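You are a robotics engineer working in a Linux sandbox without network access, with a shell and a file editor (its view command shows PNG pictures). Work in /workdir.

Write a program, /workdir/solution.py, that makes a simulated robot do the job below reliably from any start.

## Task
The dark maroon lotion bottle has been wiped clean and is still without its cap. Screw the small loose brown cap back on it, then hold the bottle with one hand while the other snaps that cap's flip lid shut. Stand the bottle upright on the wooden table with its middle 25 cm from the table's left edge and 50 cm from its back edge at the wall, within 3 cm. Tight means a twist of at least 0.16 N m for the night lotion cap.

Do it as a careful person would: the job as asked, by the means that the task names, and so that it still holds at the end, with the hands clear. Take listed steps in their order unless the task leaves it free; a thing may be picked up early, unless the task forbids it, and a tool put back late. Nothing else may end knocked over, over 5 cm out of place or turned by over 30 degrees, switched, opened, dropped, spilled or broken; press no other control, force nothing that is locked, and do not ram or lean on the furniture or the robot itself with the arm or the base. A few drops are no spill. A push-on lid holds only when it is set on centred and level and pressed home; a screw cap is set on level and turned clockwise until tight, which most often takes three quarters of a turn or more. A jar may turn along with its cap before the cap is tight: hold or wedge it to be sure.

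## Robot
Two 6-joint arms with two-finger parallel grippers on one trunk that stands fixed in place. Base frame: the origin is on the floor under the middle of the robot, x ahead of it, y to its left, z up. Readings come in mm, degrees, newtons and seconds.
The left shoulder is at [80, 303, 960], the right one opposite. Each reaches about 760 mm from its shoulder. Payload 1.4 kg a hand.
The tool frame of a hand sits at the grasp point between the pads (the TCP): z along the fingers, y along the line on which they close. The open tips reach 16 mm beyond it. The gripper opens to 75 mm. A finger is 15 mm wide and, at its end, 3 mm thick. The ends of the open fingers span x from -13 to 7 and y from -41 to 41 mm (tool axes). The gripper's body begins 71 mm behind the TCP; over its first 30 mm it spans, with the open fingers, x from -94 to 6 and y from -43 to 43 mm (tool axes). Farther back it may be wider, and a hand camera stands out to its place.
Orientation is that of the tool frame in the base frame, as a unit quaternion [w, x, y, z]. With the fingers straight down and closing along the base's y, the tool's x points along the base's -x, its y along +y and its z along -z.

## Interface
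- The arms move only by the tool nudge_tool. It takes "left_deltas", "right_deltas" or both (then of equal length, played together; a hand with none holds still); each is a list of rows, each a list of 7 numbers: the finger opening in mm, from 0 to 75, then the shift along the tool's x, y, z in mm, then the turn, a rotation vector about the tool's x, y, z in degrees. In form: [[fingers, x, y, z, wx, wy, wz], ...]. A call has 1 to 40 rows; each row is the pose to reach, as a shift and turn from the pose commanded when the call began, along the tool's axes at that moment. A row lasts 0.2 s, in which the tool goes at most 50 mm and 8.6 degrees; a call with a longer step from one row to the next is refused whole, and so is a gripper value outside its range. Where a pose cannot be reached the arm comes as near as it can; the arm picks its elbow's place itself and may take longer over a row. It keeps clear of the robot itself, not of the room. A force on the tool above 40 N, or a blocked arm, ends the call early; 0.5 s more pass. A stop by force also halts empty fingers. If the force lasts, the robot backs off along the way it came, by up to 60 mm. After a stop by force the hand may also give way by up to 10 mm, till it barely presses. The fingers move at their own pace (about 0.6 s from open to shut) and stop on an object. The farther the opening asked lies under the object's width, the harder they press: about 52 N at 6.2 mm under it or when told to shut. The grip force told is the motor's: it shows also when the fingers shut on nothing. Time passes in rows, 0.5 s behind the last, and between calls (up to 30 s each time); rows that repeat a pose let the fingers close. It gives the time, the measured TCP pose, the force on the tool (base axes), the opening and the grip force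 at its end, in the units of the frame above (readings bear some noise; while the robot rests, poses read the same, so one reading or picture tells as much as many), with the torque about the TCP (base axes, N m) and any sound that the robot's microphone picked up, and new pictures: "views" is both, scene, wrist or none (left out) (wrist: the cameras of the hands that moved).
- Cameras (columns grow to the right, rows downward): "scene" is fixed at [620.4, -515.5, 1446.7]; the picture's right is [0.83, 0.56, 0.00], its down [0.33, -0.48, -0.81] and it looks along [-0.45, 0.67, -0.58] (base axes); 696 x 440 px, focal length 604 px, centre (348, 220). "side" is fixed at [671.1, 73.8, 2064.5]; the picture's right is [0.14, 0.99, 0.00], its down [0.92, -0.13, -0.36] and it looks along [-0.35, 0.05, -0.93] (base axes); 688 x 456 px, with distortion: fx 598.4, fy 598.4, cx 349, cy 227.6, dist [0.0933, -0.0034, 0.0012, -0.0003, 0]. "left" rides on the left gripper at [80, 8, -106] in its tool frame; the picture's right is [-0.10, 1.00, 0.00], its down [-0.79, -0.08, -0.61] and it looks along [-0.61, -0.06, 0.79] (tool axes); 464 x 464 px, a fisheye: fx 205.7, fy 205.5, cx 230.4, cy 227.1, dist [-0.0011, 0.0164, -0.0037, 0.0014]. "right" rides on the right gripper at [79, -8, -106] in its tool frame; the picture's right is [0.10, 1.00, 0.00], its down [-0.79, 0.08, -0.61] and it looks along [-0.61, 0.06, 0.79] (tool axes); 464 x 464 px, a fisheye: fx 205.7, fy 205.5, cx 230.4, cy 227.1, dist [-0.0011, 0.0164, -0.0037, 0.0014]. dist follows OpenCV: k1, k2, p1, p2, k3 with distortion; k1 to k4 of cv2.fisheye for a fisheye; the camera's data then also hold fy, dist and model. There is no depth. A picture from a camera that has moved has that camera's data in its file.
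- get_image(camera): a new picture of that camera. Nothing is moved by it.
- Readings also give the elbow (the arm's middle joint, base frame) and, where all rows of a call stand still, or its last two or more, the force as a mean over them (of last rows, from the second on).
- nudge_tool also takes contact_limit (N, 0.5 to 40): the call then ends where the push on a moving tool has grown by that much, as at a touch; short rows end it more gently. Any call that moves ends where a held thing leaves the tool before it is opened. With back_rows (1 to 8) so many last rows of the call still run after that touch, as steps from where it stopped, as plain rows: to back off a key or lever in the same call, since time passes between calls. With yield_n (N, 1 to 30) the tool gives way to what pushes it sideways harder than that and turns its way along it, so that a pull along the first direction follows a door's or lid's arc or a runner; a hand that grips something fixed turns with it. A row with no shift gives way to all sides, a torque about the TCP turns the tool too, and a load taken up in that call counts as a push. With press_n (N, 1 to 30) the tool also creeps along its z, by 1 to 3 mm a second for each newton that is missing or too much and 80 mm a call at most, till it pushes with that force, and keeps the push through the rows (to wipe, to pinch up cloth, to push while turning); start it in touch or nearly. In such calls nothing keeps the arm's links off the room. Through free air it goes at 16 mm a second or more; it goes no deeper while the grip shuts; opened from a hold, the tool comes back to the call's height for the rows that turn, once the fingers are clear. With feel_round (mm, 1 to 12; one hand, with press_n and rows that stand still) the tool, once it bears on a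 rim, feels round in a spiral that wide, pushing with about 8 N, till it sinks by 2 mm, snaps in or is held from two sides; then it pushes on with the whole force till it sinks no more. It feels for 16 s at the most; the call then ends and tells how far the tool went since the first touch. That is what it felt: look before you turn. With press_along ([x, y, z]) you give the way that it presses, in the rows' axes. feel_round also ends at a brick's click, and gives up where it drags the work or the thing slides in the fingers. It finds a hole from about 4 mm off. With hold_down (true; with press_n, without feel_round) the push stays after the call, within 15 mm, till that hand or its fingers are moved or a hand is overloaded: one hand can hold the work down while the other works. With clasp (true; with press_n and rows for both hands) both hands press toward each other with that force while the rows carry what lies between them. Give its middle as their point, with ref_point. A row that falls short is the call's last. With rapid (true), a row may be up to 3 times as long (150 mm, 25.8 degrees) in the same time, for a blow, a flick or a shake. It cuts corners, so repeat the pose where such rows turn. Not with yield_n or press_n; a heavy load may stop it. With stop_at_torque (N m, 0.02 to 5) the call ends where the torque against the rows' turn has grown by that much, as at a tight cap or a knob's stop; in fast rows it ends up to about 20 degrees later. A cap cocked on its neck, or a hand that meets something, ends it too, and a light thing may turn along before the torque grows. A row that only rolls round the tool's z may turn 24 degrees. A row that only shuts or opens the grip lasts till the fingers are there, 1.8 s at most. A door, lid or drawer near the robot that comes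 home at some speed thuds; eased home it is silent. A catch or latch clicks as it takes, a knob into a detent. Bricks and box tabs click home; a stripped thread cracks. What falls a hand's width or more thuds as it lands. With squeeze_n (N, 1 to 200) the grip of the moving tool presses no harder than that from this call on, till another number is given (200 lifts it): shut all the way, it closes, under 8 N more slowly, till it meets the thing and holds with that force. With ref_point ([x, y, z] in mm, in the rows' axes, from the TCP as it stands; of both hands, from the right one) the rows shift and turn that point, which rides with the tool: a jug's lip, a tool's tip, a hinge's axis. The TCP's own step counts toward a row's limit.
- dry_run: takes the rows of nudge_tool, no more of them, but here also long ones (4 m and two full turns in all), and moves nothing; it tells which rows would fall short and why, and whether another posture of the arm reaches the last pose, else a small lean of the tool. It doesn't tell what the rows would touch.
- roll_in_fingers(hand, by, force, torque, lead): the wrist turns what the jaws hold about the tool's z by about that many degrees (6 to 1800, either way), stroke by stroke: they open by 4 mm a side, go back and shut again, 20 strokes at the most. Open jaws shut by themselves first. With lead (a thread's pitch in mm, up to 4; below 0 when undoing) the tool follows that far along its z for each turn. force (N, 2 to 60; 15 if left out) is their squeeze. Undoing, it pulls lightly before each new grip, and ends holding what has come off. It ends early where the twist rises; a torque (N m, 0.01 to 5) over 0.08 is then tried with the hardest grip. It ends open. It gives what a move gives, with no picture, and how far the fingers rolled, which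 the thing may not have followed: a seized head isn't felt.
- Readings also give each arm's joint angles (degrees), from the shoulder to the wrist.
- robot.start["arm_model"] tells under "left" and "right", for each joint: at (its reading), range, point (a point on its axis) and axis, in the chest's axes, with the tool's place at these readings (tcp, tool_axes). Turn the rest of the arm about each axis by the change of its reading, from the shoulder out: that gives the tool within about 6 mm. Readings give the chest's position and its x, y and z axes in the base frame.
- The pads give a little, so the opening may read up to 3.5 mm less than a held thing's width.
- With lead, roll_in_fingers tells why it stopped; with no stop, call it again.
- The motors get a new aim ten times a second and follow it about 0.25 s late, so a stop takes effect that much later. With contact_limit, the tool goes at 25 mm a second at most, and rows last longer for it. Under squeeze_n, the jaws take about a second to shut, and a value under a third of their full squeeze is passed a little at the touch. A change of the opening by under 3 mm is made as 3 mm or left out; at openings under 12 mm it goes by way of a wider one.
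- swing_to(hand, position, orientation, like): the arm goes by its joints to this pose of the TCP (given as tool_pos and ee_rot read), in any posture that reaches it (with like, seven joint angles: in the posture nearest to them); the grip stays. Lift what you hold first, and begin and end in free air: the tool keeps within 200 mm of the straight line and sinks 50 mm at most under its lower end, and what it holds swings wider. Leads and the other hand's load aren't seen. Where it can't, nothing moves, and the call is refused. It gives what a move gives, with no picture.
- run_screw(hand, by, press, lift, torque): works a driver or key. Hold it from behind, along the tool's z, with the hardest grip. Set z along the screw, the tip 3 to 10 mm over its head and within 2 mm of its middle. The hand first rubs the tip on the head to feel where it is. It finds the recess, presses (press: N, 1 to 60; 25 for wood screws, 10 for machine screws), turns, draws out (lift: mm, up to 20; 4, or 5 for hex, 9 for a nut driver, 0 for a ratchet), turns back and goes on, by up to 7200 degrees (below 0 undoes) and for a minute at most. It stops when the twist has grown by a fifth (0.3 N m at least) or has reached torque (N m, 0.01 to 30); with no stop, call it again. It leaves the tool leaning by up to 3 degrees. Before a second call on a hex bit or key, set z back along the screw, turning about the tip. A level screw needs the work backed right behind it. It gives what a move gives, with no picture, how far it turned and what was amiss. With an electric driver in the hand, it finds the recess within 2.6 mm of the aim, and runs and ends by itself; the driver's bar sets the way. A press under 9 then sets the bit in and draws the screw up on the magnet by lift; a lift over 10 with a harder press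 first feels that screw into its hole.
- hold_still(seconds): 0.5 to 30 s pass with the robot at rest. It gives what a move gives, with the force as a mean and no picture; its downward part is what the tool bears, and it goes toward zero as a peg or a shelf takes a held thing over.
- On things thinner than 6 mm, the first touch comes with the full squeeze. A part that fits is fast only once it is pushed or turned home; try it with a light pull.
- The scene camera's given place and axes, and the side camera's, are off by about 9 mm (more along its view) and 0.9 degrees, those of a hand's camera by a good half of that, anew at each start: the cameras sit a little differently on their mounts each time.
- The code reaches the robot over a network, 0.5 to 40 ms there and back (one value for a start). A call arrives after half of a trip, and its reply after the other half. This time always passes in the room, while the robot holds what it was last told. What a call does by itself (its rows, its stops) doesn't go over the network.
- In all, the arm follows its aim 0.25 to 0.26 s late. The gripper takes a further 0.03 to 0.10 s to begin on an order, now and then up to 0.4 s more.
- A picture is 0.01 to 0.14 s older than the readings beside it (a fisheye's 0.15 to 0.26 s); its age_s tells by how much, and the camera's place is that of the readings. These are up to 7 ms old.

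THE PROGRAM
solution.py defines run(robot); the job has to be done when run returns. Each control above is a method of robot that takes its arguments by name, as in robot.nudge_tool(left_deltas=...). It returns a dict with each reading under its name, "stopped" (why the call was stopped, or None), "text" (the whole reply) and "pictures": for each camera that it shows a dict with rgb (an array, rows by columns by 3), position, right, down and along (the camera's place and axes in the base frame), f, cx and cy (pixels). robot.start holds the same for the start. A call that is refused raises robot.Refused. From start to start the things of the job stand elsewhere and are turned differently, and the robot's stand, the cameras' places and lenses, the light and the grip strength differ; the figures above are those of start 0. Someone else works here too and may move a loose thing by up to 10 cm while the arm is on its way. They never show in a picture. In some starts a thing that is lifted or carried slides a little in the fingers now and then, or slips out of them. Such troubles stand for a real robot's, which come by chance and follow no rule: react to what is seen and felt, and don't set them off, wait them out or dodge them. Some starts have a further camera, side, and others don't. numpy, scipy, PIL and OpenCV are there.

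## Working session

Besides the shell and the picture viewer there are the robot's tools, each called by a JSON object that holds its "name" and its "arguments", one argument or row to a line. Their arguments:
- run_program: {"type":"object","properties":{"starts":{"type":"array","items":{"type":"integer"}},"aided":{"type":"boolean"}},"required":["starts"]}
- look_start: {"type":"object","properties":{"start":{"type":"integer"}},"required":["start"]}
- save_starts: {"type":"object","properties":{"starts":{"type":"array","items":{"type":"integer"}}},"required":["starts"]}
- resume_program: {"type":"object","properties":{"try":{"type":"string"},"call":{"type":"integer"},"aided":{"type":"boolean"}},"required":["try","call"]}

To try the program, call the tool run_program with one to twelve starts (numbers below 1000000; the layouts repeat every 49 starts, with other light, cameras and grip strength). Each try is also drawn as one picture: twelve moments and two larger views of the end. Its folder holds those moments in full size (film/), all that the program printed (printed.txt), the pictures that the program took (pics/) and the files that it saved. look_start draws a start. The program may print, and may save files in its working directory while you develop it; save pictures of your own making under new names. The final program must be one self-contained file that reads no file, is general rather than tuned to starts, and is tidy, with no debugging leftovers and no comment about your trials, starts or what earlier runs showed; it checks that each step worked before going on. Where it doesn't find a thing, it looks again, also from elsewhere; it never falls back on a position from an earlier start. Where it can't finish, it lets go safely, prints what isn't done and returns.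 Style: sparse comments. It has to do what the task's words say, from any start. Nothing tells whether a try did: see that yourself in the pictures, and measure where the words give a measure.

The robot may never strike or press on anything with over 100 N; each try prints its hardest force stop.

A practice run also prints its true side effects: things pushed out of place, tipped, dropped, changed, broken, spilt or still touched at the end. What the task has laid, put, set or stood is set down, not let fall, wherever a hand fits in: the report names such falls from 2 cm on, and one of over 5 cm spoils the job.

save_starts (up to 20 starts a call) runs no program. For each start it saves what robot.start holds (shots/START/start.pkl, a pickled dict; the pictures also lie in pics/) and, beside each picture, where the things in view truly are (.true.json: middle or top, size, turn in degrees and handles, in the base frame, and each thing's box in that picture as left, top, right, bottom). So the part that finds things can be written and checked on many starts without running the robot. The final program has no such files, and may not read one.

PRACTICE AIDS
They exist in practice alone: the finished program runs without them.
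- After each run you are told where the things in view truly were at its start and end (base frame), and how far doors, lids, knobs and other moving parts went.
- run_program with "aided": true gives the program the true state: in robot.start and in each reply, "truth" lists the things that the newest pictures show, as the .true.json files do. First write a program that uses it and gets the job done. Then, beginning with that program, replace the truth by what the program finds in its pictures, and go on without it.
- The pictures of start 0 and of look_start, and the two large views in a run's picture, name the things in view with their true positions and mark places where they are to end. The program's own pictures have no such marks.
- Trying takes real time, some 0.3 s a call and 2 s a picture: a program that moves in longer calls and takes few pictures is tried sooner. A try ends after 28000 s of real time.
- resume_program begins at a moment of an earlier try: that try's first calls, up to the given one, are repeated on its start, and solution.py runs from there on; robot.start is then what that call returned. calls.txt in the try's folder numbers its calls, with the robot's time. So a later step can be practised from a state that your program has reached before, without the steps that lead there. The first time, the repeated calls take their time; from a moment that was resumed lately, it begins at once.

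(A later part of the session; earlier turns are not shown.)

{"name": "run_program", "arguments": {
  "starts": [3086]
}}

```text
start 3086: the program ran to its end; ended at 356 s after 301 calls; force stops 0; side effects: none; picture: runs/036_start3086/film.png
truly, at the start (base frame, mm): night lotion bottle middle [526.0, -8.0, 815.0], turned -54.0 degrees; night lotion flip lid middle [371.0, 83.0, 783.0], turned to 100.0 degrees (shut 0.0, open 150.0); wooden table top [547.0, -280.0, 750.0], turned -90.0 degrees; night lotion cap middle [350.0, 83.0, 759.0], turned -90.0 degrees
truly, at the end (base frame, mm): night lotion bottle middle [552.0, 102.0, 815.0], turned -24.0 degrees; night lotion flip lid middle [552.0, 101.0, 893.0], turned to -0.0 degrees (shut 0.0, open 150.0); wooden table top [547.0, -280.0, 750.0], turned -90.0 degrees; crumpled wet wipe middle [594.0, -326.0, 762.0], its own corners [[528.0, -287.0, 778.0], [560.0, -363.0, 753.0], [630.0, -380.0, 770.0], [619.0, -283.0, 753.0]], 54% lying open; night lotion cap middle [552.0, 102.0, 880.0], turned -38.0 degrees; fresh wet wipe middle [639.0, -441.0, 760.0], its own corners [[564.0, -423.0, 760.0], [564.0, -460.0, 760.0], [714.0, -460.0, 760.0], [714.0, -422.0, 760.0]], 65% lying open; pack of wet wipes middle [640.0, -442.0, 759.0]; plastic basket middle [673.0, -394.0, 788.0], turned -90.0 degrees
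truly, parts that move: night lotion flip lid turns from 0 (shut) to 150 (open) degrees: 100 at the start, -0 to 100.4 on the way, -0 at the end; elbow rub flip lid turns from 0 (shut) to 150 (open) degrees: -0 at the start, -0 to -0 on the way, -0 at the end; hand lotion flip lid turns from 0 (shut) to 150 (open) degrees: -0 at the start, -0 to -0 on the way, -0 at the end; foot talc flip lid turns from 0 (shut) to 150 (open) degrees: -0 at the start, -0 to -0 on the way, -0 at the end
Done.
```

```bash
cd /workdir && cmp solution.py bak/final_031.py && echo same && python3 -m py_compile solution.py && wc -l solution.py && grep -nE "open\(|pickle|truth|np\.load|imread|imwrite" solution.py | head; for d in runs/035_start3070 runs/035_start3080; do echo "== $d"; ls $d; cat $d/printed.txt | tail -20; done
```

```text
same
1850 solution.py
== runs/035_start3070
calls.txt
film
film.png
pics
printed.txt
solution.py
Trouble: the right hand cannot reach its aim
Done.
== runs/035_start3080
calls.txt
film
film.png
pics
printed.txt
solution.py
Trouble: the fingers did not close well on the bottle
Done.
```

View /workdir/runs/035_start3070/film.png

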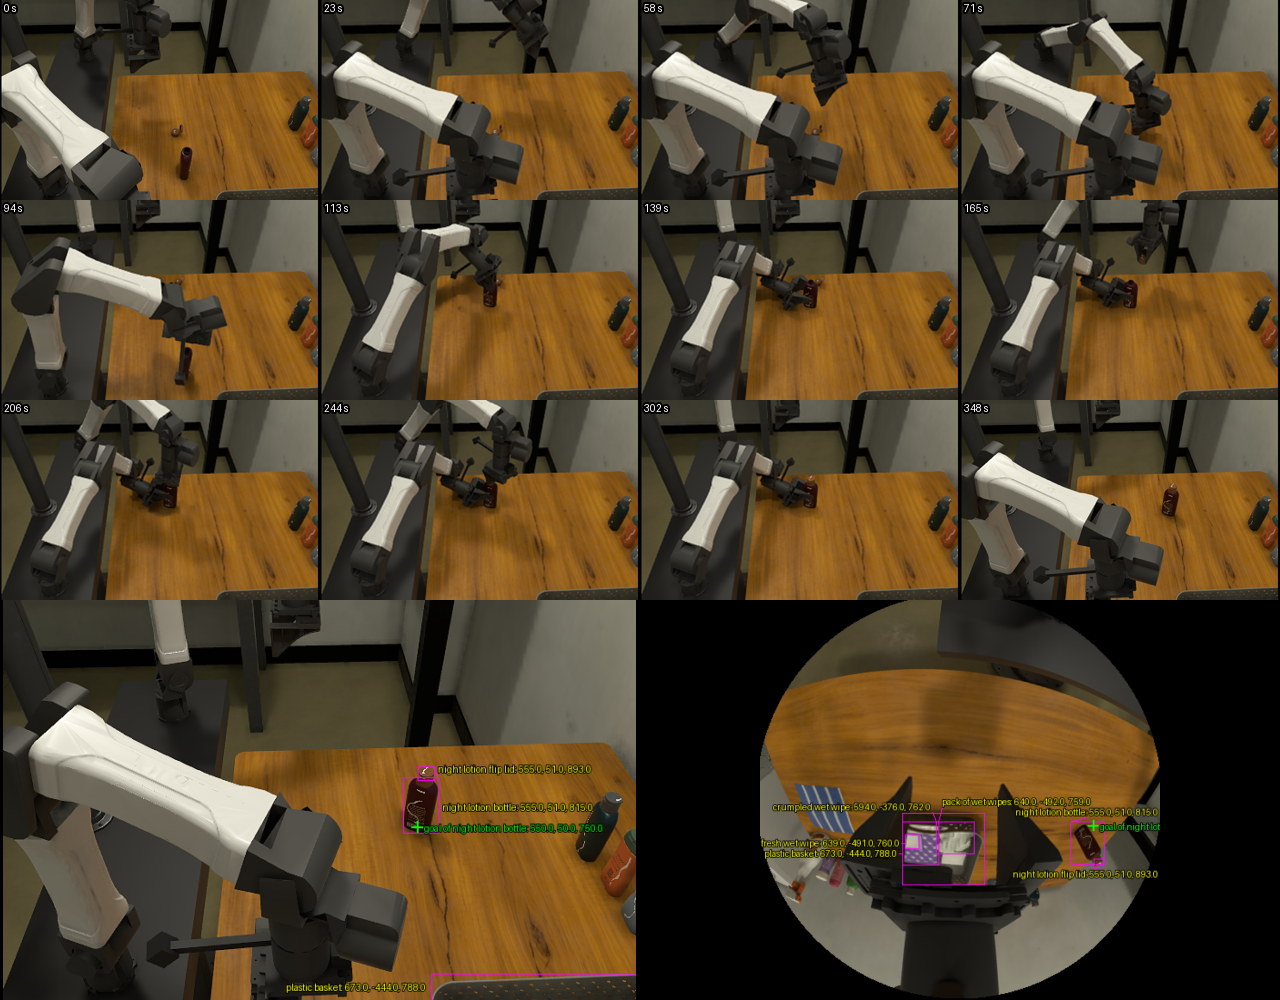

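View /workdir/runs/035_start3080/film.png

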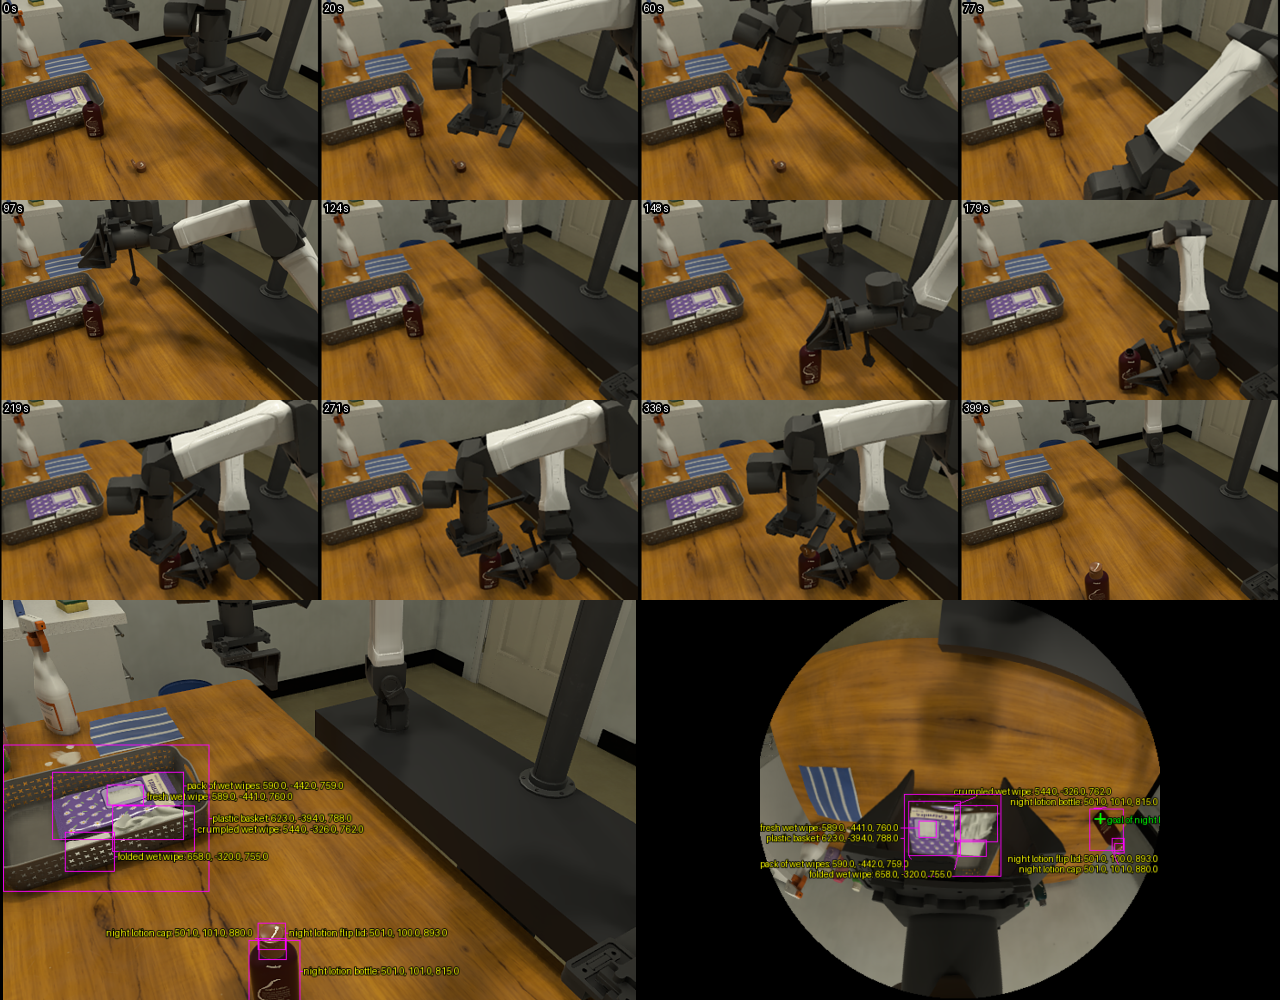

